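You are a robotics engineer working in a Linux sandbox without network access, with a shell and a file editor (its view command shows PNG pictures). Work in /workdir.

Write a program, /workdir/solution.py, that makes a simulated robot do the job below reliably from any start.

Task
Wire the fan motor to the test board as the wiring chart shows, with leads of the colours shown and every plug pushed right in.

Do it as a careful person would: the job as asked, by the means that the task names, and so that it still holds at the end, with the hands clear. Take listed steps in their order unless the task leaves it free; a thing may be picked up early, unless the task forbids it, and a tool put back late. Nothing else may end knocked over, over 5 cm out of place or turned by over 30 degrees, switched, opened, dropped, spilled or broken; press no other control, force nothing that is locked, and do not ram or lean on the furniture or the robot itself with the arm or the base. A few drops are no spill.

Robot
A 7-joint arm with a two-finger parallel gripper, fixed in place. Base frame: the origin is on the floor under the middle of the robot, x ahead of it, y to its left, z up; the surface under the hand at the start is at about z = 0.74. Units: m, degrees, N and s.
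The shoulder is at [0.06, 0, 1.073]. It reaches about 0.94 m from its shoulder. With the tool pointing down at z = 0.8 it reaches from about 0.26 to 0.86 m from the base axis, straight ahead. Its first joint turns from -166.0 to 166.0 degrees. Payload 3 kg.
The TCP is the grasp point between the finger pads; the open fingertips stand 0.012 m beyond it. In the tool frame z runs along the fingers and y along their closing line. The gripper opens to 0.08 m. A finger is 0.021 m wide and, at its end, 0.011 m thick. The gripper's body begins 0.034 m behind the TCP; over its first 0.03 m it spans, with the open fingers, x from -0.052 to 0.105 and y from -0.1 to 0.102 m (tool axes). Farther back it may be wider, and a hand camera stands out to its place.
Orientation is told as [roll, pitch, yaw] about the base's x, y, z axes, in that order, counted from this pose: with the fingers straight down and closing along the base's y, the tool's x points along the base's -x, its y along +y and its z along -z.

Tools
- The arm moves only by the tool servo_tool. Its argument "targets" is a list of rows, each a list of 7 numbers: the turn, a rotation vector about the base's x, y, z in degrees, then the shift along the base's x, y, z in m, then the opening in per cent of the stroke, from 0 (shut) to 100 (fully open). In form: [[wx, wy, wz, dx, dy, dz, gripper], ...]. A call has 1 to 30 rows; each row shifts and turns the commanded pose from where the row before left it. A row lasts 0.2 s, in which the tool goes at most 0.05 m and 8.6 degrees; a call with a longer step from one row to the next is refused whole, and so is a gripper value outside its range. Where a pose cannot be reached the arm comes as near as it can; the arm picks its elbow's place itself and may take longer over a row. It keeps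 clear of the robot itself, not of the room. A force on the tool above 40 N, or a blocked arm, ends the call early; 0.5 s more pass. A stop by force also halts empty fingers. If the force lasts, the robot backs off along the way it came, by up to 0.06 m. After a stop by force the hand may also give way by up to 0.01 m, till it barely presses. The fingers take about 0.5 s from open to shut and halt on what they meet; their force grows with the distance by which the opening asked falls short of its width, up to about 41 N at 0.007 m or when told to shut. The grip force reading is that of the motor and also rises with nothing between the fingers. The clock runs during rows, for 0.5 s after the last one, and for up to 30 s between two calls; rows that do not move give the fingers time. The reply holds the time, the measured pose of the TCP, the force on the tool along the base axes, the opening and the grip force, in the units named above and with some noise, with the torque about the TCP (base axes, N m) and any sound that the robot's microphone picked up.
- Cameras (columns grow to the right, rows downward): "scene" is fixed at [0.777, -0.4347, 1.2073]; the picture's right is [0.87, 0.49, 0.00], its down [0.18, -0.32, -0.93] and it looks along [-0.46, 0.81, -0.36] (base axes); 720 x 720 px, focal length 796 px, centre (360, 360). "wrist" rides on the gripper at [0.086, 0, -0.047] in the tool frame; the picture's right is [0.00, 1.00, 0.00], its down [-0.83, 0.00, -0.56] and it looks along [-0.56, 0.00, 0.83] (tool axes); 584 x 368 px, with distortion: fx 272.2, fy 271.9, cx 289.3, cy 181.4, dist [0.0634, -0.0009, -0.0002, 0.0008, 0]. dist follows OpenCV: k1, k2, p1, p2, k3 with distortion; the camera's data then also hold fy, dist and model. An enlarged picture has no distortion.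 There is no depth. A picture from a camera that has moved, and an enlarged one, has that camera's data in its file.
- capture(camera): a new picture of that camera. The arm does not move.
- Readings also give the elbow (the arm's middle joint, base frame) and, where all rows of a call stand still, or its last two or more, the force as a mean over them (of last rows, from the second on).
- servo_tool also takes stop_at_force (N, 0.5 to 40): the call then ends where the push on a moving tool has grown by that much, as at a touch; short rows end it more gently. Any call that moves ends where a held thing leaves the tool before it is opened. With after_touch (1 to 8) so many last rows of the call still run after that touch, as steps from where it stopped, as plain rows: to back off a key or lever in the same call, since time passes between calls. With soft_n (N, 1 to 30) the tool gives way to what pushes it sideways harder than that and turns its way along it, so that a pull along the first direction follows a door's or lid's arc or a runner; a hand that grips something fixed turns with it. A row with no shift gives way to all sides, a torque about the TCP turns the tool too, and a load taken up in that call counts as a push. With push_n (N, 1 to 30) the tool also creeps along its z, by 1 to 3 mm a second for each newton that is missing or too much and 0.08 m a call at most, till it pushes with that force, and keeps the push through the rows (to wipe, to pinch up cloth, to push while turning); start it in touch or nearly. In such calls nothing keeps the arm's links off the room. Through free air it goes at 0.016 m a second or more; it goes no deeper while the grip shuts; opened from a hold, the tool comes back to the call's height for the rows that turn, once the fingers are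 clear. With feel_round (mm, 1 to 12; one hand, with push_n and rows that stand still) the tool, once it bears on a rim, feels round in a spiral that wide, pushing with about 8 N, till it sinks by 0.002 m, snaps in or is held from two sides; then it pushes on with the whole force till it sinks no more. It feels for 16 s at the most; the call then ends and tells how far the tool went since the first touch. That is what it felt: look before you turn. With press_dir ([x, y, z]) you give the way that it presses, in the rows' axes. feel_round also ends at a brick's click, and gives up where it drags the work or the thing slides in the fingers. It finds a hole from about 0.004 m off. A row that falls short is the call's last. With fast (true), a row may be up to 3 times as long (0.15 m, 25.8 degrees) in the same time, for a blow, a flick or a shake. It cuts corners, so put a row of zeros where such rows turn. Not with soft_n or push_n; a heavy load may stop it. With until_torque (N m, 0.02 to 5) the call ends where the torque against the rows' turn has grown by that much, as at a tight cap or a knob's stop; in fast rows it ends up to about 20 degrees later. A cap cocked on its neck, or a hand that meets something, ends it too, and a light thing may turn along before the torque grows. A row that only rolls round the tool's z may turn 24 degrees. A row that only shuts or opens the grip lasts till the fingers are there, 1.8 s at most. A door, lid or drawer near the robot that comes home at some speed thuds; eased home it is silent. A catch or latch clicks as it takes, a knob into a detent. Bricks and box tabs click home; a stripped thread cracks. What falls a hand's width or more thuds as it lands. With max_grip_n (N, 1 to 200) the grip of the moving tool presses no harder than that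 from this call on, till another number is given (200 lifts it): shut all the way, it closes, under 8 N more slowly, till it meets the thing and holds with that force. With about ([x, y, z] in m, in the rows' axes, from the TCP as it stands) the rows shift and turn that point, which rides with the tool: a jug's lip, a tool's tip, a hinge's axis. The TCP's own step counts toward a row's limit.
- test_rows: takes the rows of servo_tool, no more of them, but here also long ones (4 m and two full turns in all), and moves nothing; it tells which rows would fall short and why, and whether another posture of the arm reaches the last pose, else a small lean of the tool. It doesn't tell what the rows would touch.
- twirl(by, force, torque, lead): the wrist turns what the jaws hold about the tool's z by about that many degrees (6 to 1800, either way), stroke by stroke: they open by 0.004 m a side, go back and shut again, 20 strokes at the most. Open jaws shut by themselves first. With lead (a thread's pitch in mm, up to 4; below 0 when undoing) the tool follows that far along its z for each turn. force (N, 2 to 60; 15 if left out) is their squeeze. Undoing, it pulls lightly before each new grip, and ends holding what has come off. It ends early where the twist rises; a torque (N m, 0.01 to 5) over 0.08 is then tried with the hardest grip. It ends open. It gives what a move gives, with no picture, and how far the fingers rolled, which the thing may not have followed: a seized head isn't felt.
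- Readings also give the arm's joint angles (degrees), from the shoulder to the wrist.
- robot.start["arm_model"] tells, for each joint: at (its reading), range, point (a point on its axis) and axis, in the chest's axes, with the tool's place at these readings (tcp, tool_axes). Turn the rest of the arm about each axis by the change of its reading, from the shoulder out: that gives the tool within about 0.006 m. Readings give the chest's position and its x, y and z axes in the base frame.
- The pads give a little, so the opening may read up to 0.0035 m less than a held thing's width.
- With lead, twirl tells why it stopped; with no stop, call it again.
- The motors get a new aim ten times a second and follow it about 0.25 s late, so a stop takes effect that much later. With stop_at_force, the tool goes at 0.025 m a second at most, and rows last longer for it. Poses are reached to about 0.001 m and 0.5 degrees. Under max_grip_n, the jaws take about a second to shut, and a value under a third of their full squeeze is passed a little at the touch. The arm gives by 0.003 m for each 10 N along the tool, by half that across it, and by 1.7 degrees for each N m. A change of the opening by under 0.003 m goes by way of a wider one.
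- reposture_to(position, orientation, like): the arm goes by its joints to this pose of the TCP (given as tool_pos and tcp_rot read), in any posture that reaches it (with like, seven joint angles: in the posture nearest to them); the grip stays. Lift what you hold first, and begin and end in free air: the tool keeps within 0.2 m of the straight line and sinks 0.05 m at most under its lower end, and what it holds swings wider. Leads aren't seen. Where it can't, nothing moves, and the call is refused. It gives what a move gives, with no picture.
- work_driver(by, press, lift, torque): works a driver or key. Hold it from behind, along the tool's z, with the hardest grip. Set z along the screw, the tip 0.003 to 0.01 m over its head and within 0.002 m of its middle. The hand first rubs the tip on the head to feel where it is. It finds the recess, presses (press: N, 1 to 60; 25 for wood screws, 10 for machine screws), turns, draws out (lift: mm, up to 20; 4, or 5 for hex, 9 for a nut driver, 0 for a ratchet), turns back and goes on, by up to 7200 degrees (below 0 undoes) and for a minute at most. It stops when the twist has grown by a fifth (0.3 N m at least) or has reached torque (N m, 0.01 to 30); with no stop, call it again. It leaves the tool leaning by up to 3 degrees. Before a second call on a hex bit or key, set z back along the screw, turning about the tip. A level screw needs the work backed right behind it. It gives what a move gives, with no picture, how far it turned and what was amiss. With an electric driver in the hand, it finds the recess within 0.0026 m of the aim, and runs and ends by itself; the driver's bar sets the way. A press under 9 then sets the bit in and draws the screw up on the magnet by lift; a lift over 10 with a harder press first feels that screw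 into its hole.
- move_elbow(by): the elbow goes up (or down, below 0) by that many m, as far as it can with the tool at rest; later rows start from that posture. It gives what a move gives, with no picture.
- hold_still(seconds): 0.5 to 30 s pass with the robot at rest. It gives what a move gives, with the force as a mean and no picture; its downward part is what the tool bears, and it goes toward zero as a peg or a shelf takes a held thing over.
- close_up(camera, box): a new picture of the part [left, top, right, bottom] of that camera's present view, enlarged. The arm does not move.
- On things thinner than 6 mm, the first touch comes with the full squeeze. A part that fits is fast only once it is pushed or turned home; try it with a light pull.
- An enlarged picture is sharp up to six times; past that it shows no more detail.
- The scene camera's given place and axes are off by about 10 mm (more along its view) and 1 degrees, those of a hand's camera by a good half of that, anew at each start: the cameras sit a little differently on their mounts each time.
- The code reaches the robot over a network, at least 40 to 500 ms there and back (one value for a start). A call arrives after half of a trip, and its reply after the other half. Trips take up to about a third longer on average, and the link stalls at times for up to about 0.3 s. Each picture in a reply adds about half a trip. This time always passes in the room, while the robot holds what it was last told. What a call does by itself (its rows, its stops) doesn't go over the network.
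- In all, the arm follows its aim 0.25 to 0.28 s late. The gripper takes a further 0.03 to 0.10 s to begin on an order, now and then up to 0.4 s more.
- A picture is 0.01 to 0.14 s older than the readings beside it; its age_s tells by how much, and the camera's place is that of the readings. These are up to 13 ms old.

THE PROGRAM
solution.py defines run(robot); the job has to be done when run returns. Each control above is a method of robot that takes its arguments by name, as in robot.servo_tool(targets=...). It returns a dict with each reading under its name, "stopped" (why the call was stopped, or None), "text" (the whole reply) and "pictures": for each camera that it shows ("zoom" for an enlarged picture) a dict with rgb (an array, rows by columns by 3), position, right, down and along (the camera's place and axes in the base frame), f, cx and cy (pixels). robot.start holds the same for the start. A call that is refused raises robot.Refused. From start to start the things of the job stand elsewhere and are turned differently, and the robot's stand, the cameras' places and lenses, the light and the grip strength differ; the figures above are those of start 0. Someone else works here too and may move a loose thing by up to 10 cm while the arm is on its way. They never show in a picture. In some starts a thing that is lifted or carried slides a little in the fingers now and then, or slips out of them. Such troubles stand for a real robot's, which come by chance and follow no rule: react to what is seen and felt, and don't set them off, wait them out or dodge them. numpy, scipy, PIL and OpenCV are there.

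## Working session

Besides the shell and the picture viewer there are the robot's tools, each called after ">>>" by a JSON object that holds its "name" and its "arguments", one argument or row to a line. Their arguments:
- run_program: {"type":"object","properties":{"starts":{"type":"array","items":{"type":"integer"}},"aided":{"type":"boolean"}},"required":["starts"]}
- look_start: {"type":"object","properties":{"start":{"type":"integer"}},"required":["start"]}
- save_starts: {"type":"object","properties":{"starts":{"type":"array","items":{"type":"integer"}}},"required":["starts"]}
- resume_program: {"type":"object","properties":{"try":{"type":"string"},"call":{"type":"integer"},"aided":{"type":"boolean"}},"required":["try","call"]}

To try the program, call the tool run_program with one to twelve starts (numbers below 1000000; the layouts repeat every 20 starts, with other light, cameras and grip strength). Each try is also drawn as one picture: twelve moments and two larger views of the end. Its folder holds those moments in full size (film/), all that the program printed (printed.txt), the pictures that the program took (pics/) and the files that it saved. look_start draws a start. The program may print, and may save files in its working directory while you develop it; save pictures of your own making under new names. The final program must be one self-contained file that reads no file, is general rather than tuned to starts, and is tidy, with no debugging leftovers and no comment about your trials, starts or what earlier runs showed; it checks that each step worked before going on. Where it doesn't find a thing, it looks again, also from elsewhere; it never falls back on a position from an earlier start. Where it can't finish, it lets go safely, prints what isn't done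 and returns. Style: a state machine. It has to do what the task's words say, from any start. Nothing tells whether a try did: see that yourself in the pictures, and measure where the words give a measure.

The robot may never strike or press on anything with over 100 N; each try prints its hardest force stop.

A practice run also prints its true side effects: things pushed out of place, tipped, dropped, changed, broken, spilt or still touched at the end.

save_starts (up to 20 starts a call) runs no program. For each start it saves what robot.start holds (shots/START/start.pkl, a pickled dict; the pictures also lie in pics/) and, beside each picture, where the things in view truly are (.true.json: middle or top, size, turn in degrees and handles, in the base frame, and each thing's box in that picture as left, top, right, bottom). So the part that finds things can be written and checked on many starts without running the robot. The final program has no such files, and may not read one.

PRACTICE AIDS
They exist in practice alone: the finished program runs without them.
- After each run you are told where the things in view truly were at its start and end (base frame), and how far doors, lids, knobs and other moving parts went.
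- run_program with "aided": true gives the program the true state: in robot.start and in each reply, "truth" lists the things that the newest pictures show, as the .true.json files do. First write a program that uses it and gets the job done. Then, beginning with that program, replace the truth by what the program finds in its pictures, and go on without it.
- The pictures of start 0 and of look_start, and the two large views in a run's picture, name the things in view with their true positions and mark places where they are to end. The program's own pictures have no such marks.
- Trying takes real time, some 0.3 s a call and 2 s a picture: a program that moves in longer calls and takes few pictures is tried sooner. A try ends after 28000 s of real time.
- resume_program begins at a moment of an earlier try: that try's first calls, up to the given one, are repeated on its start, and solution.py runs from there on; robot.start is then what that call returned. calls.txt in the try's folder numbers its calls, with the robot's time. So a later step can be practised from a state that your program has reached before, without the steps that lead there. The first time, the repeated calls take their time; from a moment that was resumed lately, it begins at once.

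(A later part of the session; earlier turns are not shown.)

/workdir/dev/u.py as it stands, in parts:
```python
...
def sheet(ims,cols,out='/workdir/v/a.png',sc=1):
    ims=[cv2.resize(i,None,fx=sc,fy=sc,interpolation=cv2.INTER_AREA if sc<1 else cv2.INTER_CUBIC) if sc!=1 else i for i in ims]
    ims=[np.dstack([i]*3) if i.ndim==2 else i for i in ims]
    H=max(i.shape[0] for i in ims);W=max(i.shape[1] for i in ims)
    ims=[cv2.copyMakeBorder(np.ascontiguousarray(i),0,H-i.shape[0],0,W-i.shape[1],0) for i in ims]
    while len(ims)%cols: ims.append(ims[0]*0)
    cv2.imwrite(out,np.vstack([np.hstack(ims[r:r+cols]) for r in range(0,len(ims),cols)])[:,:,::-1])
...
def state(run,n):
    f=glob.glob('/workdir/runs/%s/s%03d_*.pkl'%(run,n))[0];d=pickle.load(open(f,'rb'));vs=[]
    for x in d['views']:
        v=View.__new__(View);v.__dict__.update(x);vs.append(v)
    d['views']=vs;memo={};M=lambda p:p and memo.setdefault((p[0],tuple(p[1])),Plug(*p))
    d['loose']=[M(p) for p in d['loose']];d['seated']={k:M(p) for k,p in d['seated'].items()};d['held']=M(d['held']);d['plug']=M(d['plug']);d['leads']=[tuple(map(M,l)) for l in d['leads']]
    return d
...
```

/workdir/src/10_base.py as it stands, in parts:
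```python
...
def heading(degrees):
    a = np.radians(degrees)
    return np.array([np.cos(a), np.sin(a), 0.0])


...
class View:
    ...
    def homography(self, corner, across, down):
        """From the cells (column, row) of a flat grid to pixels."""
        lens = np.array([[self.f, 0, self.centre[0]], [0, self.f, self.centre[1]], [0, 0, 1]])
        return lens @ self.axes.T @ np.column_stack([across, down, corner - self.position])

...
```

View /workdir/v/a.png

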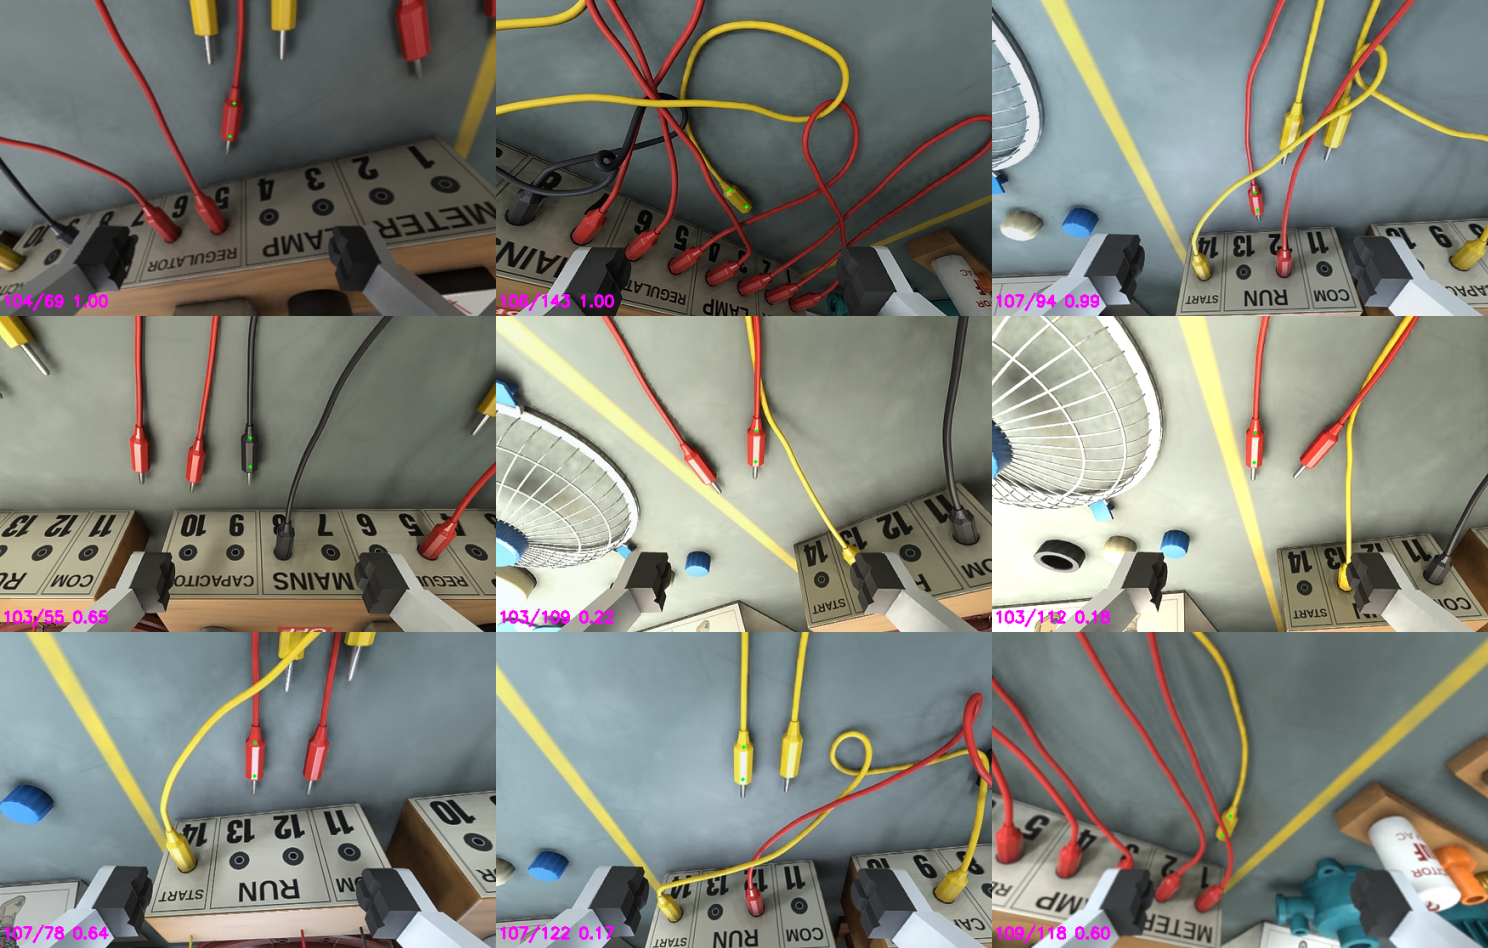

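```bash
cd /workdir; dev/r <<'E'
from u import *
ims=[]
for r,n,p,yaw,gap in ((104,67,(-62.6,-118.1),-17,27),(104,97,(-107.5,-104.5),-7,24),(105,22,(-65.1,-199),-14.4,24),(103,40,(-60.1,-323.4),-15,24),(106,40,(-116.3,-320.5),-9,24),(108,13,(-87.6,19.4),-11.7,27)):
    d=state('011_start%d'%r,n);c=np.array([*p,0])/1000
    v=min(d['views'],key=lambda v:np.linalg.norm((v.position-c)[:2]))
    s=.0004;H=v.homography(c+np.array([.08,.08,.006]),np.array([0,-s,0]),np.array([-s,0,0]))
    im=cv2.warpPerspective(v.rgb,H,(400,400),flags=cv2.INTER_CUBIC|cv2.WARP_INVERSE_MAP)
    for sg in (1,-1):
        q=np.array([a*heading(yaw)+sg*b*heading(yaw+90) for a,b in ((-.0092,gap/2000),(.0117,gap/2000),(.0117,gap/2000+.011),(-.0092,gap/2000+.011))])
        cv2.polylines(im,[np.round(np.c_[(.08-q[:,1])/s,(.08-q[:,0])/s]).astype(np.int32)],True,(0,255,0),1)
    cv2.putText(im,'%d/%d'%(r,n),(2,16),0,.6,(255,0,255),2);ims.append(im)
sheet(ims,3)
E
```

```text
(no output)
```

View /workdir/v/a.png

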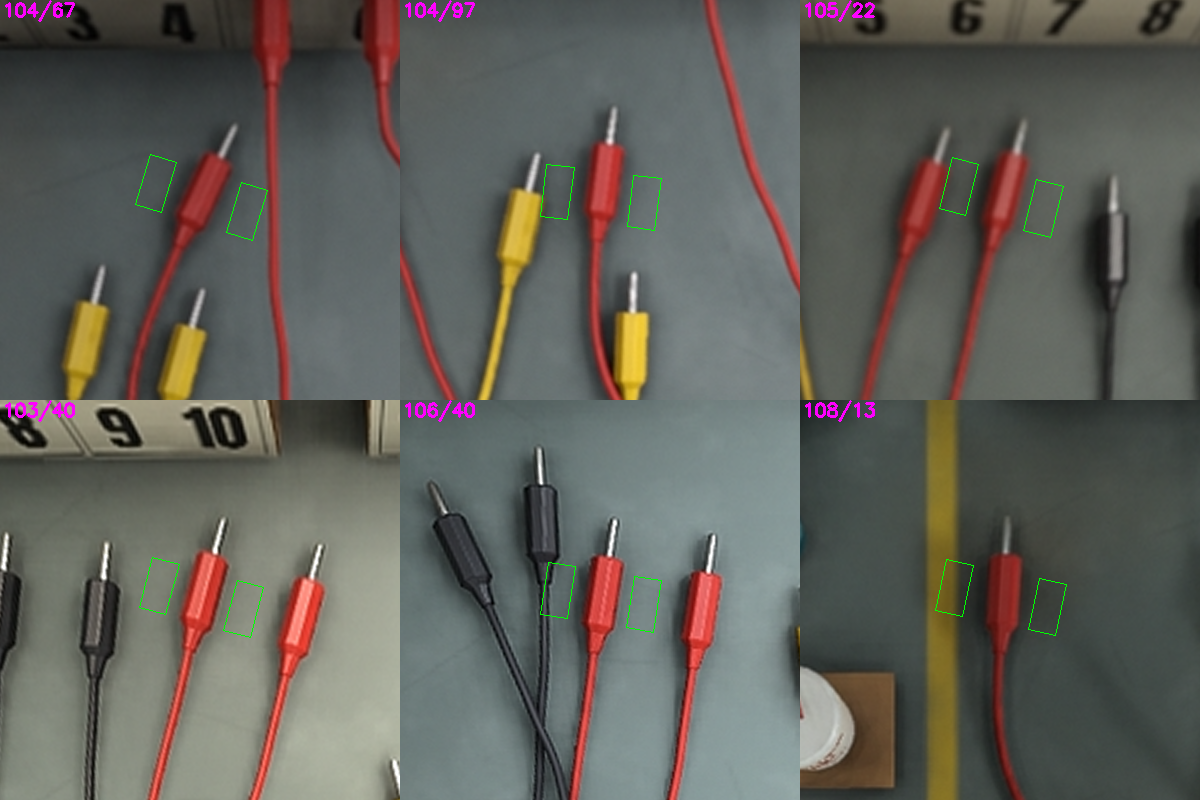

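```bash
cd /workdir; ls; wc -l src/*.py dev/hook.py; cat src/10_base.py
```

```text
dev
pics
runs
shots
solution.py
src
start0
v
  272 src/10_base.py
  175 src/20_board.py
  140 src/30_plugs.py
   81 src/40_cables.py
  165 src/50_grips.py
   54 src/60_order.py
  302 src/70_job.py
   49 dev/hook.py
 1238 total
"""Wire the fan motor to the test board with the test leads, as the wiring chart shows."""
import collections
import copy
import functools
import itertools

import cv2
import numpy as np
from scipy import ndimage
from scipy.optimize import least_squares
from scipy.spatial.transform import Rotation

# Sizes of the equipment, in metres.
BENCH_Z = 0.74
SOCKET_PITCH = 0.037
SOCKET_HEIGHT = 0.045
DISC_WIDTH = 0.0143
BOARD_HEIGHT = 0.080
BOX_SOCKETS = (10, 4)
PLUG_RADIUS = 0.006
PIN_LENGTH = 0.018
BODY_LENGTH = 0.026
TAIL_LENGTH = 0.038
CABLE_RADIUS = 0.002
CABLE_LENGTH = 0.424
CABLE_STEP = 0.008
COLOURS = ("red", "yellow", "black")

# The hand.
STROKE = 0.08
FINGER_TIP = 0.012
FINGER_HALF = 0.0105
FINGER_THICK = 0.011
GRIP_BACK = 0.0155
CAMERA_AT = np.array([0.0864, 0.0, -0.0473])
FRAME = (0, 0, 584, 368)
TOOL_DOWN = np.diag([-1.0, 1.0, -1.0])
UP = np.array([0.0, 0.0, 1.0])


class Trouble(Exception):
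    """A step did not work; the text says which."""


def unit(v):
    return v / np.linalg.norm(v)


def heading(degrees):
    a = np.radians(degrees)
    return np.array([np.cos(a), np.sin(a), 0.0])


def bearing(v):
    return np.degrees(np.arctan2(v[1], v[0]))


def ramp(values, low, high):
    return np.clip((values - low) / (high - low), 0.0, 1.0)


def wrap(degrees):
    return (degrees + 180.0) % 360.0 - 180.0


def attitude(yaw, pitch=0.0, roll=0.0):
    """Tool axes for a hand that faces along yaw; below zero, pitch leans the hand back."""
    return Rotation.from_euler("xyz", [roll, pitch, yaw], degrees=True).as_matrix() @ TOOL_DOWN


def moved(pose, shift):
    return pose[0] + shift, pose[1]


class Frame:
    """Axes on the bench: x into the face of the board, y to the left, z up from the bench top."""

    def __init__(self, origin=(0.0, 0.0, BENCH_Z), yaw=0.0):
        self.origin = np.array(origin, float)
        self.axes = Rotation.from_euler("z", yaw, degrees=True).as_matrix()

    def pose(self, position, axes):
        return self.axes.T @ (np.asarray(position) - self.origin), self.axes.T @ axes


class Arm:
    """Moves the hand to poses in a frame, and keeps the last readings."""

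    def __init__(self, robot):
        self.robot = robot
        self.frame = Frame()
        self.reply = robot.start
        self.gap = STROKE
        self.heard = ""
        self.aim = self.pose

    def use_frame(self, frame):
        old = self.frame
        self.aim = frame.pose(old.origin + old.axes @ self.aim[0], old.axes @ self.aim[1])
        self.frame = frame

    @property
    def pose(self):
        roll, pitch, yaw = self.reply["tcp_rot"]
        return self.frame.pose(self.reply["tool_pos"], attitude(yaw, pitch, roll))

    @property
    def force(self):
        return self.frame.axes.T @ self.reply.get("mean force", self.reply["force"])

    @property
    def opening(self):
        return self.reply["opening"]

    def rows(self, start, end, step):
        shift = self.frame.axes @ (end[0] - start[0])
        turn = self.frame.axes @ Rotation.from_matrix(end[1] @ start[1].T).as_rotvec(degrees=True)
        count = int(max(np.linalg.norm(shift) / step, np.linalg.norm(turn) / 8.4)) + 1
        return [(turn / count, shift / count)] * count

    def move(self, *poses, gap=None, step=0.045, rest=0, **options):
        """Go through the poses in straight lines. False if the move was stopped on the way."""
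        self.gap = self.gap if gap is None else gap
        percent = float(np.clip(100.0 * self.gap / STROKE, 0.0, 100.0))
        way = [self.aim, *poses]
        rows = [row for a, b in zip(way, way[1:]) for row in self.rows(a, b, step)]
        rows += [(np.zeros(3), np.zeros(3))] * (rest if rows else max(rest, 1))
        for first in range(0, len(rows), 30):
            targets = [[*map(float, turn), *map(float, shift), percent] for turn, shift in rows[first:first + 30]]
            self.reply = self.robot.servo_tool(targets=targets, **options)
            self.heard += str(self.reply.get("heard", ""))
            if self.reply["stopped"]:
                self.aim = self.aim_after_stop(way)
                return False
        self.aim = way[-1]
        return True

    def travel(self, *poses, gap=None, rest=1):
        """Move through free air. False if the hand could only come near the last pose."""
        arrived = self.move(*poses, gap=gap, rest=rest)
        position, axes = self.pose
        turn = Rotation.from_matrix(axes @ self.aim[1].T).magnitude()
        if np.linalg.norm(position - self.aim[0]) > 0.005 or turn > np.radians(2.5):
            self.aim, arrived = (position, axes), False
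        return arrived

    def feel_to(self, pose, force):
        """Shift to a pose, allowing for the arm's present lag. False at a touch."""
        return self.move(moved(self.aim, pose[0] - self.pose[0]), step=0.005, stop_at_force=force)

    def feel_round(self, direction):
        """Press along a direction and feel round for a hole."""
        self.reply = self.robot.servo_tool(targets=[[0.0] * 7] * 3, push_n=12, feel_round=7,
                                           press_dir=(self.frame.axes @ direction).tolist())
        self.heard += str(self.reply.get("heard", ""))
        self.aim = self.pose

    def aim_after_stop(self, way):
        position, axes = self.pose
        if len(way) == 2 and "row's line" in self.reply["stopped"] and np.allclose(way[0][1], way[1][1], atol=1e-3):
            along = unit(way[1][0] - way[0][0] + 1e-12)
            return way[0][0] + along * ((position - way[0][0]) @ along), way[1][1]
        return position, axes


class View:
    """An undistorted picture of the hand's camera, with the camera's corrected pose."""

    def __init__(self, picture, frame, mount, hand=None, gap=STROKE):
        self.rgb = picture["rgb"]
        self.hand, self.gap = hand, gap
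        self.f = picture["f"]
        self.centre = np.array([picture["cx"], picture["cy"]]) - 0.5
        left, _, right = np.linalg.svd(np.array([picture["right"], picture["down"], picture["along"]]).T)
        self.given = frame.pose(picture["position"], left @ right)
        self.set_mount(mount)

    def set_mount(self, mount):
        position, axes = self.given
        self.position = position + axes @ mount[:3]
        self.axes = axes @ Rotation.from_rotvec(mount[3:6]).as_matrix()

    def depth(self, points):
        return (points - self.position) @ self.axes[:, 2]

    def project(self, points):
        q = (points - self.position) @ self.axes
        return self.centre + self.f * q[..., :2] / np.maximum(q[..., 2:], 1e-4)

    def rays(self, pixels):
        xy = (np.asarray(pixels, float) - self.centre) / self.f
        return np.concatenate([xy, np.ones_like(xy[..., :1])], -1) @ self.axes.T

    def on_level(self, pixels, height):
        rays = self.rays(pixels)
        return self.position + rays * (height - self.position[2]) / np.minimum(rays[..., 2:], -1e-3)

    def ground(self):
        """Where each pixel's ray meets the bench."""
        return self.on_level(np.mgrid[:self.rgb.shape[1], :self.rgb.shape[0]].T, 0.0)

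    def homography(self, corner, across, down):
        """From the cells (column, row) of a flat grid to pixels."""
        lens = np.array([[self.f, 0, self.centre[0]], [0, self.f, self.centre[1]], [0, 0, 1]])
        return lens @ self.axes.T @ np.column_stack([across, down, corner - self.position])

    def clear(self):
        """One where the fingers do not hide the room."""
        mask = np.ones(self.rgb.shape[:2], np.float32)
        for side in (1, -1):
            corners = np.array([[x, side * (self.gap / 2 + y), z] for x in (-0.011, 0.011)
                                for y, z in ((-0.002, 0.013), (0.013, 0.013), (0.0, -0.034), (0.033, -0.034))])
            pixels = self.project(self.hand[0] + corners @ self.hand[1].T)
            cv2.fillConvexPoly(mask, cv2.convexHull(pixels.astype(np.int32)), 0)
        return mask

    def paint(self):
        """For each pixel: how red, yellow and black it is against the bench, and whether it counts."""
        rgb = cv2.GaussianBlur(self.rgb.astype(np.float32), (0, 0), 0.6) + 4
        shade = rgb / rgb.mean(2, keepdims=True)
        usual = shade[self.ground()[..., 0] < 0][::7]
        for _ in range(3):
            tint = np.median(usual, axis=0)
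            off = np.abs(usual - tint).max(1)
            usual = usual[off <= np.percentile(off, 70)]
        plain = (np.abs(shade - tint).max(2) < 0.07) * self.clear + 1e-4
        sums = cv2.resize(np.dstack([rgb * plain[..., None], plain]), None, None, 0.25, 0.25, cv2.INTER_AREA)
        sums = cv2.resize(cv2.GaussianBlur(sums, (0, 0), 0.005 * self.f / self.position[2]), plain.shape[::-1])
        r, g, b = np.moveaxis(rgb * sums[..., 3:] / sums[..., :3], 2, 0)
        glare = 1 + ramp(g * sums[..., 1] / sums[..., 3], 130, 250)
        red = ramp(glare * (r - g - np.maximum(g - b, 0)) / r, 0.19, 0.45)
        yellow = ramp(glare * (g - b - 0.7 * np.abs(r - g)) / g, 0.16, 0.38)
        hue = np.minimum(*[cv2.GaussianBlur(np.log(c / g), (0, 0), 0.9) for c in (r, b)])
        black = ramp(hue - 0.04 * np.clip(np.log(np.maximum(r, g)), -1.0, 0.3), 0.016, 0.04)
        black *= 1 - np.maximum(ramp(r / g, 1.15, 1.3), yellow)
        return np.dstack([red, yellow, black, np.ones_like(red)]).astype(np.float32) * self.clear[..., None]

    def paint_at(self, points):
        pixels = self.project(points.reshape(-1, 3)).astype(np.float32)
        pixels = np.resize(pixels, (len(pixels) // 256 + 1, 256, 2))
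        paint = cv2.remap(self.paint, pixels, None, cv2.INTER_LINEAR).reshape(-1, 4)
        return paint[:points.size // 3].reshape(*points.shape[:-1], 4)

    def without(self, plugs):
        """The same view, in which the pixels of these plugs do not count."""
        view = copy.copy(self)
        view.paint = self.paint.copy()
        for plug in plugs:
            if self.depth(plug.middle) > 0.03:
                corners = self.project(plug.hull()).astype(np.float32)
                cv2.fillConvexPoly(view.paint, np.round(cv2.convexHull(corners)).astype(np.int32), 0)
        return view


class Eye:
    """The hand's camera, with the error of its mount once that is measured."""

    def __init__(self, arm):
        self.arm = arm
        self.mount = np.zeros(6)

    def look(self, box=FRAME):
        reply = self.arm.robot.close_up(camera="wrist", box=[int(b) for b in box])
        return View(reply["pictures"]["zoom"], self.arm.frame, self.mount, self.arm.pose, self.arm.opening)


def pose_for_camera(place, axes):
    return np.asarray(place) - axes @ CAMERA_AT, axes
```

```bash
cd /workdir; cat src/70_job.py
```

```text
# ---------------------------------------------------------------- the job

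class Job:
    """A state machine: each state is a method that returns the next one, or raises Trouble."""

    MOST_SETBACKS = 25

    def __init__(self, robot):
        self.arm = Arm(robot)
        self.eye = Eye(self.arm)
        self.sockets, self.wires, self.standing, self.views = {}, [], np.zeros((0, 3)), []
        self.leads, self.seated, self.loose, self.tried = [], {}, [], []
        self.plug = self.socket = self.grip = self.held = None
        self.fallback, self.setbacks = self.find_board, 0

    def run(self):
        state = self.find_board
        while state:
            try:
                state = state()
            except (Trouble, self.arm.robot.Refused) as trouble:
                print(f"Setback: {trouble}.")
                self.setbacks += 1
                state = self.recover if self.setbacks <= self.MOST_SETBACKS + 1 else self.report

    # ---- getting to know the place

    def find_board(self):
        self.sockets = measure_board(self.arm, self.eye)
        return self.read_chart

    def read_chart(self):
        self.fallback = self.read_chart
        for y in (-0.2, -0.3):
            self.look_from(-0.24, y, 0.36, -50)
        self.wires = [("red", 1, 5), ("red", 2, 3), ("red", 4, 7), ("red", 6, 12), ("yellow", 9, 14),
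                      ("yellow", 10, 13), ("black", 8, 11)]
        return self.find_neighbours

    def find_neighbours(self):
        self.fallback = self.survey
        for y in (0.01, -0.60):
            pair = [self.look_from(-0.21, y + aside, 0.26, 12) for aside in (0.0, 0.05)]
            self.standing = np.vstack([self.standing, standing_points(*pair)])
        return self.survey

    def survey(self):
        """See that the seated plugs are still in, find the loose ones, and tell which belong together."""
        self.views = []
        for sweep in range(2):
            self.views += self.look_along_bench(self.setbacks + sweep)
            for socket, plug in list(self.seated.items()):
                if plug.shown(self.views, -0.044, -0.028) < 0.4:
                    print(f"The plug has come out of socket {socket}.")
                    del self.seated[socket]
            found = find_plugs(self.views, self.seated.values())
            wanted = collections.Counter(wire[0] for wire in self.wires for n in wire[1:] if n not in self.seated)
            if not wanted - collections.Counter(plug.colour for plug in found if plug.score > 0.45):
                break
        self.loose = []
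        for colour, count in wanted.items():
            loose = [plug for plug in found if plug.colour == colour][:count]
            if len(loose) == count:
                before = [lead for lead in self.leads
                          if lead[0].colour == colour and not set(lead) <= set(self.seated.values())]
                seated = [plug for lead in before for plug in lead if plug in self.seated.values()]
                self.leads = [lead for lead in self.leads if lead not in before]
                self.leads += pair_up(self.views, loose + seated, before)
                self.loose += loose
        return self.choose if wanted else self.withdraw

    # ---- one plug

    def choose(self):
        """Pick the next plug, its socket and the grip. A lead that is begun comes first."""
        partners = {a: b for wire in self.wires for a, b in (wire[1:], wire[:0:-1])}
        moves = [(0.0, other, partners[socket]) for socket, seated in self.seated.items() for lead in self.leads
                 for plug, other in (lead, lead[::-1]) if plug is seated and other in self.loose]
        leads = [lead for lead in self.leads if set(lead) <= set(self.loose)]
        wires = [wire for wire in self.wires if not set(wire[1:]) & set(self.seated)]
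        moves += [(10.0 + cost, plug, socket) for cost, plug, socket in rank_moves(leads, wires, self.sockets)]
        views = [view.without([*self.loose, *self.seated.values()]) for view in self.views]

        @functools.cache
        def grip_for(plug):
            relief, best = self.relief(plug), Grip(np.inf, *[None] * 4)
            for hold in holds(plug, self.views):
                hold = hold._replace(cost=hold.cost + 1.6 * self.tries_at(hold))
                if hold.cost < best.cost:
                    grip = plan_grip(hold, relief, cable_points(views, hold.point, 0.056))
                    best = grip if grip and grip.cost < best.cost else best
            return best

        least = np.inf
        for cost, plug, socket in moves:
            if cost < least and cost + grip_for(plug).cost < least:
                least, self.plug, self.socket, self.grip = cost + grip_for(plug).cost, plug, socket, grip_for(plug)
        if least == np.inf:
            raise Trouble("no plug that is still wanted was seen within reach")
        return self.approach

    def approach(self):
        """Stand over the plug and see that it is still there."""
        hold, entry = self.grip.hold, self.grip.entry
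        self.tried.append(hold.point)
        if not self.arm.travel(moved(entry, max(0.105 - entry[0][2], 0.04) * UP), gap=STROKE, rest=2):
            if np.linalg.norm((self.arm.pose[0] - entry[0])[:2]) > 0.012:
                raise Trouble("the hand did not get over the plug")
        if self.plug.shown([self.eye.look()], -BODY_LENGTH, 0.0) < 0.7 and self.tries_at(hold) == 1:
            raise Trouble("the plug is no longer where it was")
        return self.reach

    def reach(self):
        """Come down between the cables with the fingers shut, open them over the hold, and go down round it."""
        arm, grip = self.arm, self.grip
        arm.move(moved(grip.entry, max(0.078 - grip.entry[0][2], 0.015) * UP), gap=0.0, rest=2)
        arm.feel_to(grip.entry, 6.0)
        if arm.pose[0][2] > grip.entry[0][2] + 0.005:
            raise Trouble("the fingers did not get down between the cables")
        over = moved(grip.pose, (grip.entry[0][2] - grip.pose[0][2]) * UP)
        if np.linalg.norm((over[0] - arm.pose[0])[:2]) > 0.003:
            arm.feel_to(over, 8.0)
        arm.move(gap=grip.gap, rest=1)
        for _ in range(2):
            error = (over[0] - arm.pose[0]) * (1, 1, 0)
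            if np.linalg.norm(error) > 0.0012:
                arm.move(moved(arm.aim, 0.7 * error.clip(-0.005, 0.005)), rest=1)
        arm.feel_to(grip.pose, 3.0)
        if arm.pose[0][2] > pose_over(grip.hold.point, grip.pose[1], max(grip.hold.point[2] - 0.0005, 0.004))[0][2]:
            raise Trouble("the fingers did not get down round the lead")
        return self.take

    def take(self):
        """Close the fingers, and note how the plug lies in them."""
        arm = self.arm
        if arm.force[2] > 2.0:
            arm.move(moved(arm.aim, 0.0003 * (arm.force[2] - 1.0) * UP), rest=1)
        arm.move(gap=0.0, rest=2)
        if self.grip.hold.purpose == "draw clear":
            return self.draw_clear
        if not self.holding():
            arm.move(gap=self.grip.gap, rest=1)
            raise Trouble("the fingers closed on no plug")
        position, axes = arm.pose
        middle, axis = (self.plug.middle - position) @ axes * (1, 0, 1), unit(self.plug.axis @ axes * (1, 0, 1))
        self.held = Plug(self.plug.colour, middle + axis * BODY_LENGTH / 2, axis)
        return self.carry if self.grip.hold.purpose == "plug in" else self.put_down

    def draw_clear(self):
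        """Draw a lead by its cable away from the board and from the things at the sides."""
        arm, (x, y, _) = self.arm, self.plug.middle
        shift = 0.05 if x < -0.18 else -0.05, np.clip(np.clip(y, -0.52, -0.01) - y, -0.04, 0.04), 0.0
        lifted = moved(arm.aim, 0.004 * UP)
        arm.move(lifted, moved(lifted, shift), step=0.005, stop_at_force=6.0)
        arm.move(gap=self.grip.gap, rest=1)
        return self.survey

    def carry(self):
        arm = self.arm
        over = self.pose_for_nose(-PIN_LENGTH - 0.013, 0.028)
        for pose in (moved(arm.aim, (over[0][2] - arm.aim[0][2]) * UP), over):
            arrived = arm.move(pose, step=0.015, stop_at_force=7.0)
            self.check_hold()
            if not arrived:
                raise Trouble("the lead caught on something")
        return self.insert

    def insert(self):
        """Set the pin before its socket and push it in gently. If it meets the rim, feel for the hole."""
        arm = self.arm
        for depth in (-0.013, -0.006):
            arm.move(self.pose_for_nose(depth - PIN_LENGTH), step=0.005, stop_at_force=7.0)
            self.check_hold()
        self.eye.look((172, 218, 412, 368))
        arm.heard = ""
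        arm.feel_to(self.pose_for_nose(0.003), 7.0)
        self.check_hold()
        print("depth", self.depth())
        if self.depth() < -0.011:
            arm.feel_round(self.inward())
            print("depth", self.depth(), "F")
        return self.push_home

    def push_home(self):
        """Push till the plug snaps home. Failing that, feel round once more, then take it farther back."""
        arm = self.arm
        for remedy in (self.feel_again, self.grip_farther_back, None):
            self.check_hold()
            arm.move(arm.pose, rest=1)
            arm.move(moved(arm.aim, 0.02 * self.inward()), step=0.002, stop_at_force=21.0)
            print("depth", self.depth(), arm.heard)
            if "snap" in arm.heard:
                return self.release
            if remedy:
                remedy()
        raise Trouble(f"the plug did not go home in socket {self.socket}")

    def feel_again(self):
        self.arm.move(self.arm.pose, rest=1)
        self.arm.feel_round(self.inward())

    def grip_farther_back(self):
        if self.depth() > -0.011:
            self.arm.move(self.arm.pose, rest=1)
            self.arm.move(gap=0.02, rest=1)
            self.arm.move(moved(self.arm.aim, -0.006 * self.inward()), rest=1)
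            self.arm.move(gap=0.0, rest=2)

    def release(self):
        arm = self.arm
        seated = Plug(self.plug.colour, self.sockets[self.socket][0], self.inward())
        self.seated[self.socket], self.held = seated, None
        self.leads = [tuple(seated if plug is self.plug else plug for plug in lead) for lead in self.leads]
        arm.move(arm.pose, step=0.003, rest=2)
        arm.move(gap=0.022, rest=1)
        arm.move(moved(arm.aim, (-0.004, 0, 0.0)), moved(arm.aim, (-0.012, 0, 0.05)))
        return self.survey

    # ---- mending and ending

    def recover(self):
        if self.held and self.arm.opening > 0.0008:
            return self.put_down
        self.held = None
        return self.fallback if self.setbacks <= self.MOST_SETBACKS else self.withdraw

    def put_down(self):
        """Lay the held plug on a free part of the bench, pointing at the board as far as the wrist allows."""
        arm = self.arm
        if arm.pose[0][0] > -0.045:
            arm.move(moved(arm.pose, (-0.047 - arm.pose[0][0], 0, 0)), step=0.005, stop_at_force=25.0)
        position, axes = arm.pose
        yaw = np.clip(bearing(-axes[:, 0]) - bearing(axes @ self.held.axis), -85, 85)
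        axes = attitude(yaw, np.degrees(np.arcsin(axes[2, 0])))
        clutter = cable_points(self.views, np.array([-0.135, position[1], 0.0]), 0.11)
        place = free_place(pose_over(position * (1, 1, 0), axes, 0.002), clutter, self.relief(self.plug))
        height = max(position[2], 0.07)
        for pose in (moved(arm.aim, (height - position[2]) * UP), moved(place, (height - place[0][2]) * UP), place):
            arm.move(pose, step=0.01, stop_at_force=4.0 if pose is place else 7.0)
        arm.move(gap=0.024, rest=1)
        self.held = None
        return self.recover

    def withdraw(self):
        self.rise(0.22)
        return self.report

    def report(self):
        if not self.wires:
            print("Not done: no lead is plugged in, since the board or the chart could not be made out.")
        for colour, *ends in self.wires:
            if not set(ends) <= set(self.seated):
                print(f"Not done: the {colour} lead from socket {ends[0]} to socket {ends[1]}.")

    # ---- small steps and measures

    def rise(self, height):
        if self.arm.aim[0][2] < height:
            self.arm.travel(moved(self.arm.aim, (height - self.arm.aim[0][2]) * UP), rest=0)

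    def look_from(self, x, y, height, pitch):
        self.rise(0.11)
        self.arm.travel(pose_for_camera((x, y, height), attitude(0, pitch)), gap=STROKE, rest=2)
        return self.eye.look()

    def look_along_bench(self, variant):
        """Views from a zigzag of places over the leads; the next variant takes the opposite corners."""
        stations = [((-0.16, y, 0.26, 14), (-0.28, y, 0.27, 19))[(k + variant) % 2]
                    for k, y in enumerate(np.linspace(-0.60, 0.06, 7))]
        views = [self.look_from(*station) for station in stations[::1 if self.arm.pose[0][1] < -0.27 else -1]]
        discount_tape(views)
        return views

    def relief(self, besides):
        return Relief(self.sockets, self.standing, self.seated.values(), set(self.loose) - {besides})

    def tries_at(self, hold):
        return sum(np.linalg.norm(point - hold.point) < 0.008 for point in self.tried)

    def holding(self):
        return 0.009 < self.arm.opening < 0.0128

    def check_hold(self):
        if not self.holding():
            raise Trouble("the plug slipped from the fingers")

    def inward(self):
        return heading(self.sockets[self.socket][1])

    def pose_for_nose(self, depth, raised=0.0):
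        """The hand's pose that sets the held plug square to its socket, with its nose this far in."""
        place, yaw = self.sockets[self.socket]
        axes = attitude(yaw, -np.degrees(np.arctan2(self.held.axis[2], -self.held.axis[0])))
        return place + depth * self.inward() + raised * UP - axes @ self.held.nose, axes

    def depth(self):
        position, axes = self.arm.pose
        return (position + axes @ self.held.nose - self.sockets[self.socket][0]) @ self.inward()


def run(robot):
    Job(robot).run()
```

```bash
cd /workdir; cat src/30_plugs.py src/40_cables.py
```

```text
# ---------------------------------------------------------------- the plugs

class Plug:
    """A plug: nose is the middle of its body's front, and axis points along its pin."""

    def __init__(self, colour, nose, axis, score=1.0):
        self.colour, self.nose, self.axis, self.score = colour, nose, axis, score

    def at(self, along):
        return self.nose + np.multiply.outer(along, self.axis)

    @property
    def middle(self):
        return self.at(-BODY_LENGTH / 2)

    def hull(self):
        """Points that enclose the coloured part, with a margin."""
        side = unit(np.cross(UP, self.axis))
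        ring = np.array([c * side + s * np.cross(self.axis, side) for c, s, _ in map(heading, range(0, 360, 45))])
        return np.vstack([self.at(along) + radius * ring for along, radius in
                          ((0.0015, 0.0078), (-BODY_LENGTH - 0.001, 0.0078), (-TAIL_LENGTH, 0.003))])

    def shown(self, views, first, last):
        """How much of a stretch of the plug shows its colour in the views."""
        paint = sum(view.paint_at(self.at(np.linspace(first, last, 12))).sum(0) for view in views)
        return paint[COLOURS.index(self.colour)] / max(paint[3], 1.0)

    def levelled(self):
        """The same plug, set flat on the bench if it is as good as flat."""
        if self.middle[2] > PLUG_RADIUS + 0.0015 or abs(self.axis[2]) > 0.1:
            return self
        axis = heading(bearing(self.axis))
        middle = self.middle * (1, 1, 0) + PLUG_RADIUS * UP
        return Plug(self.colour, middle + axis * BODY_LENGTH / 2, axis, self.score)


def plug_outline(along, aside, slant=0.0):
    """One inside the coloured part of a plug and zero outside, seen at a slant to its axis."""
    bulge = slant * np.sqrt(np.maximum(PLUG_RADIUS ** 2 - aside ** 2, 0.0))
    radius = np.interp(along + bulge, [-TAIL_LENGTH, -BODY_LENGTH - 0.003, -BODY_LENGTH], [0.002, 0.004, 0.0066])
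    return ramp(np.minimum(radius - np.abs(aside), bulge + 0.0005 - along), -0.001, 0.001)


def discount_tape(views):
    """Yellow stripes that are wider than a cable and run right across the bench are tape."""
    across = np.arange(-0.75, 0.2, 0.001)
    paint = sum(view.paint_at(np.dstack(np.meshgrid(np.linspace(-0.3, -0.02, 57), across, 0.0))) for view in views)
    tape = np.percentile(paint[..., 1] / np.maximum(paint[..., 3], 0.5), 40, axis=1) > 0.3
    tape = ndimage.binary_dilation(ndimage.binary_opening(tape, np.ones(8)), np.ones(7))
    for view in views:
        covered = np.interp(view.ground()[..., 1], across, tape, 0, 0) * view.paint[..., 1]
        view.paint -= covered[..., None] * np.float32([0, 1, 0, 0.65])


def plug_guesses(views):
    """Rough poses where the pictures, laid flat at some height, show the outline of a plug."""
    cell, corner, cells = 0.002, np.array([-0.38, -0.72, 0.0]), (196, 450)
    yaws, levels = np.arange(0, 360, 15), (0.006, 0.014, 0.024, 0.035, 0.046, 0.057)
    offsets = np.dstack([*np.mgrid[-17:18, -17:18][::-1], np.zeros((35, 35))]) * cell
    kernels = []
    for yaw in yaws:
        along, aside = offsets @ heading(yaw) - BODY_LENGTH / 2, offsets @ heading(yaw + 90)
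        window = (np.abs(aside) < 0.011) & (along > -0.044) & (along < 0.007)
        inside = plug_outline(along, aside) * window
        outside = (window - inside) * np.where((along > 0) | (along < -0.03), 2.0, 1.0)
        kernels.append(inside / inside.sum() - outside / outside.sum())
    scores, turns = np.zeros((2, len(levels), cells[1], cells[0], 3))
    for level, score, turn in zip(levels, scores, turns):
        maps = [view.homography(corner + level * UP, heading(0) * cell, heading(90) * cell) for view in views]
        flat = sum(cv2.warpPerspective(view.paint, h, cells, flags=cv2.INTER_LINEAR | cv2.WARP_INVERSE_MAP)
                   for view, h in zip(views, maps))
        flat = flat[..., :3] / np.maximum(flat[..., 3:], 1.5)
        thick = np.nonzero(cv2.GaussianBlur(flat, (0, 0), 1.5) > 0.45)
        patches = np.lib.stride_tricks.sliding_window_view(np.pad(flat, ((17, 17), (17, 17), (0, 0))), (35, 35), (0, 1))
        fits = patches[thick].reshape(-1, 35 * 35) @ np.reshape(kernels, (len(yaws), -1)).T
        score[thick], turn[thick] = fits.max(1), yaws[fits.argmax(1)]
    peaks = np.argwhere((scores > 0.4) & (scores == ndimage.maximum_filter(scores, (3, 5, 5, 1))))
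    for peak in sorted(map(tuple, peaks), key=lambda peak: -scores[peak])[:60]:
        level, row, col, colour = peak
        middle, axis = corner + [col * cell, row * cell, levels[level]], heading(turns[peak])
        yield Plug(COLOURS[colour], middle + axis * BODY_LENGTH / 2, axis)


def fit_plug(views, guess):
    """Move a plug till its outline matches in all the views; the score says how well."""
    along, aside = np.meshgrid(np.arange(-0.044, 0.009, 0.002), np.linspace(-0.01, 0.01, 17))
    index = COLOURS.index(guess.colour)
    views = [view for view in views if view.paint_at(guess.at(along[0]))[:, 3].mean() > 0.6]
    if len(views) < 2:
        return Plug(guess.colour, guess.nose, guess.axis, 0.0)

    def posed(values):
        axis = unit(heading(bearing(guess.axis) + values[3]) + np.tan(np.radians(values[4])) * UP)
        return Plug(guess.colour, guess.middle + values[:3] / 1000 + axis * BODY_LENGTH / 2, axis)

    def compare(plug):
        for view in views:
            ray = unit(plug.middle - view.position)
            side = np.cross(plug.axis, ray)
            paint = view.paint_at(plug.at(along) + aside[..., None] * unit(side))
            weight = np.maximum(paint[..., 3] - np.delete(paint[..., :3], index, -1) @ (1.0, index == 2), paint[..., index])
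            yield paint[..., index], plug_outline(along, aside, abs(plug.axis @ ray) / np.linalg.norm(side)), weight

    def misfit(values):
        errors = [seen - outline + (1 - weight) * (0.7 * outline + 0.15)
                  for seen, outline, weight in compare(posed(values))]
        return np.r_[np.ravel(errors), values[4] / 8]

    def slopes(values):
        return np.column_stack([(misfit(values + step) - misfit(values - step)) / (2 * step.sum())
                                for step in np.diag([0.5, 0.5, 0.7, 1.5, 2.0])])

    plug = posed(least_squares(misfit, np.zeros(5), slopes, x_scale=[1, 1, 1, 3, 3], ftol=1e-3, max_nfev=15).x)
    seen, outline, weight = map(np.array, zip(*compare(plug)))

    def filled(part):
        return ((seen + 0.05) * part).sum() / ((weight + 0.1) * part).sum()

    body = [filled((outline > 0.9) & (side * aside > 0.002) & (end * (along + 0.013) > 0) & (along > -0.026))
            for side in (1, -1) for end in (1, -1)]
    ahead = filled((outline == 0) & (along > 0.002) & (np.abs(np.abs(aside) - 0.004) < 0.0016))
    neck = filled((outline == 0) & (along < -0.032) & (np.abs(aside) < PLUG_RADIUS + 0.001))
    plug.score = min(*body, filled((outline > 0.9) & (along < -0.03)) + 0.2) - (ahead + neck) / 2
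    return plug


def find_plugs(views, known=()):
    """The plugs in the views besides the known ones. What one plug explains cannot count for another."""
    views = [view.without(known) for view in views]
    rest, plugs = views, []
    for guess in plug_guesses(views):
        body = sum(view.paint_at(guess.at(np.linspace(-0.022, -0.004, 7))).mean(0) for view in rest)
        if body[COLOURS.index(guess.colour)] > max(0.9, 0.5 * body[3]):
            plug = fit_plug(rest, guess)
            if plug.score > 0.25 and plug.middle[2] > 0.0025:
                plugs.append(plug.levelled())
                rest = [view.without([plug]) for view in rest]
    return sorted(plugs, key=lambda plug: -plug.score)


# ---------------------------------------------------------------- the cables

def cable_points(views, place, reach):
    """The points round a place, and before the board, that every view shows on a cable."""
    low = place * (1, 1, 0) + (-reach, -reach, 0.002)
    high = np.minimum(place + (reach, reach, 0.06), (-0.004, np.inf, np.inf))
    points = np.stack(np.meshgrid(*[np.arange(a, b, 0.002) for a, b in zip(low, high)]), -1).reshape(-1, 3)
    paints = np.array([view.paint_at(points) for view in views])
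    total = paints.sum(0)
    bare = (paints[..., 3] - paints[..., :3].max(2)).sum(0)
    return points[(total[:, 3] > 1.8) & (bare < 0.2 * total[:, 3]) & (total[:, :3].max(1) > 0.55 * total[:, 3])]


def follow_cable(views, plug, length):
    """Grow smooth paths from a plug's tail along its colour; after each step yield the paths and their costs."""
    index = COLOURS.index(plug.colour)
    turns = np.radians(list(itertools.product(np.arange(-40, 41, 8), (-20, -8, 0, 8, 20))))
    paths, costs = plug.at(np.array([[CABLE_STEP, 0.0]]) - TAIL_LENGTH), np.zeros(1)
    for _ in range(round(length / CABLE_STEP)):
        ahead = (paths[:, -1] - paths[:, -2]) / CABLE_STEP
        yaw = np.arctan2(ahead[:, 1:2], ahead[:, :1]) + turns[:, 0]
        rise = np.clip(np.arcsin(ahead[:, 2:].clip(-1, 1)) + turns[:, 1], -1.2, 1.2)
        steps = CABLE_STEP * np.dstack([np.cos(yaw) * np.cos(rise), np.sin(yaw) * np.cos(rise), np.sin(rise)])
        ends = paths[:, -1:] + steps
        paints = np.array([view.paint_at(ends) for view in views])
        total = paints.sum(0)
        bare = (paints[..., 3] - (paints[..., index] + paints[..., :3].max(-1)) / 2).sum(0)
        cost = costs[:, None] + (bare + 0.2) / (total[..., 3] + 0.5) + turns ** 2 @ (0.8, 1.5)
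        cost += 2 * ends[..., 2].clip(0) + 0.4 * ramp(-ends[..., 2], 0.0, 0.005) + ramp(ends[..., 0], -0.004, 0.0)
        order = np.argsort(cost, axis=None)[:2500]
        cells = np.round(ends.reshape(-1, 3)[order] / 0.0025) @ (1e6, 1e3, 1) + 1e9 * np.round(np.cos(yaw.flat[order]))
        best = order[np.sort(np.unique(cells, return_index=True)[1])[:160]]
        paths = np.concatenate([paths[best // len(turns)], ends.reshape(-1, 1, 3)[best]], axis=1)
        costs = cost.flat[best]
        yield paths, costs


def joining_costs(views, plug, others):
    """For each other plug, the cost of the best path of a cable's length that leads into its tail."""
    best = np.full(len(others), np.inf)
    for paths, costs in follow_cable(views, plug, CABLE_LENGTH + 0.04):
        wrong_length = ((paths.shape[1] - 2) * CABLE_STEP - CABLE_LENGTH) / 0.02
        for k, other in enumerate(others):
            off = np.linalg.norm(paths[:, -2:] - other.at(np.array([-CABLE_STEP, 0.0]) - TAIL_LENGTH), axis=2).mean(1)
            best[k] = min(best[k], (costs + (off / 0.004) ** 2).min() + wrong_length ** 2)
    return best


def pairings(items):
    if len(items) < 2:
        yield []
    for k in range(1, len(items)):
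        for more in pairings(items[1:k] + items[k + 1:]):
            yield [(items[0], items[k]), *more]


def pair_up(views, plugs, before):
    """Which plugs of one colour share a cable: by the leads seen before, and by the cables where that leaves doubt."""
    def strayed(plug, old):
        return 3 * np.log1p(np.linalg.norm(plug.at(-TAIL_LENGTH) - old.at(-TAIL_LENGTH)) / 0.02)

    def unlikely(a, b):
        if before:
            return min(strayed(a, c) + strayed(b, d) for lead in before for c, d in (lead, lead[::-1]))
        apart = a.nose - b.nose
        return 2 * np.log1p(np.linalg.norm(apart) / 0.02) + np.log1p(abs(apart @ unit(a.axis + b.axis)) / 0.005)

    costs = np.array([[unlikely(a, b) for b in plugs] for a in plugs])
    ways = list(pairings(list(range(len(plugs)))))

    def total(way):
        return sum(costs[pair] for pair in way)

    ways.sort(key=total)
    if len(ways) > 1 and (not before or total(ways[1]) - total(ways[0]) < 6):
        traced = np.array([joining_costs(views, plug, plugs) for plug in plugs])
        costs += np.minimum(traced, traced.T).clip(0, 22)
        ways.sort(key=total)
    return [(plugs[a], plugs[b]) for a, b in ways[0]]
```

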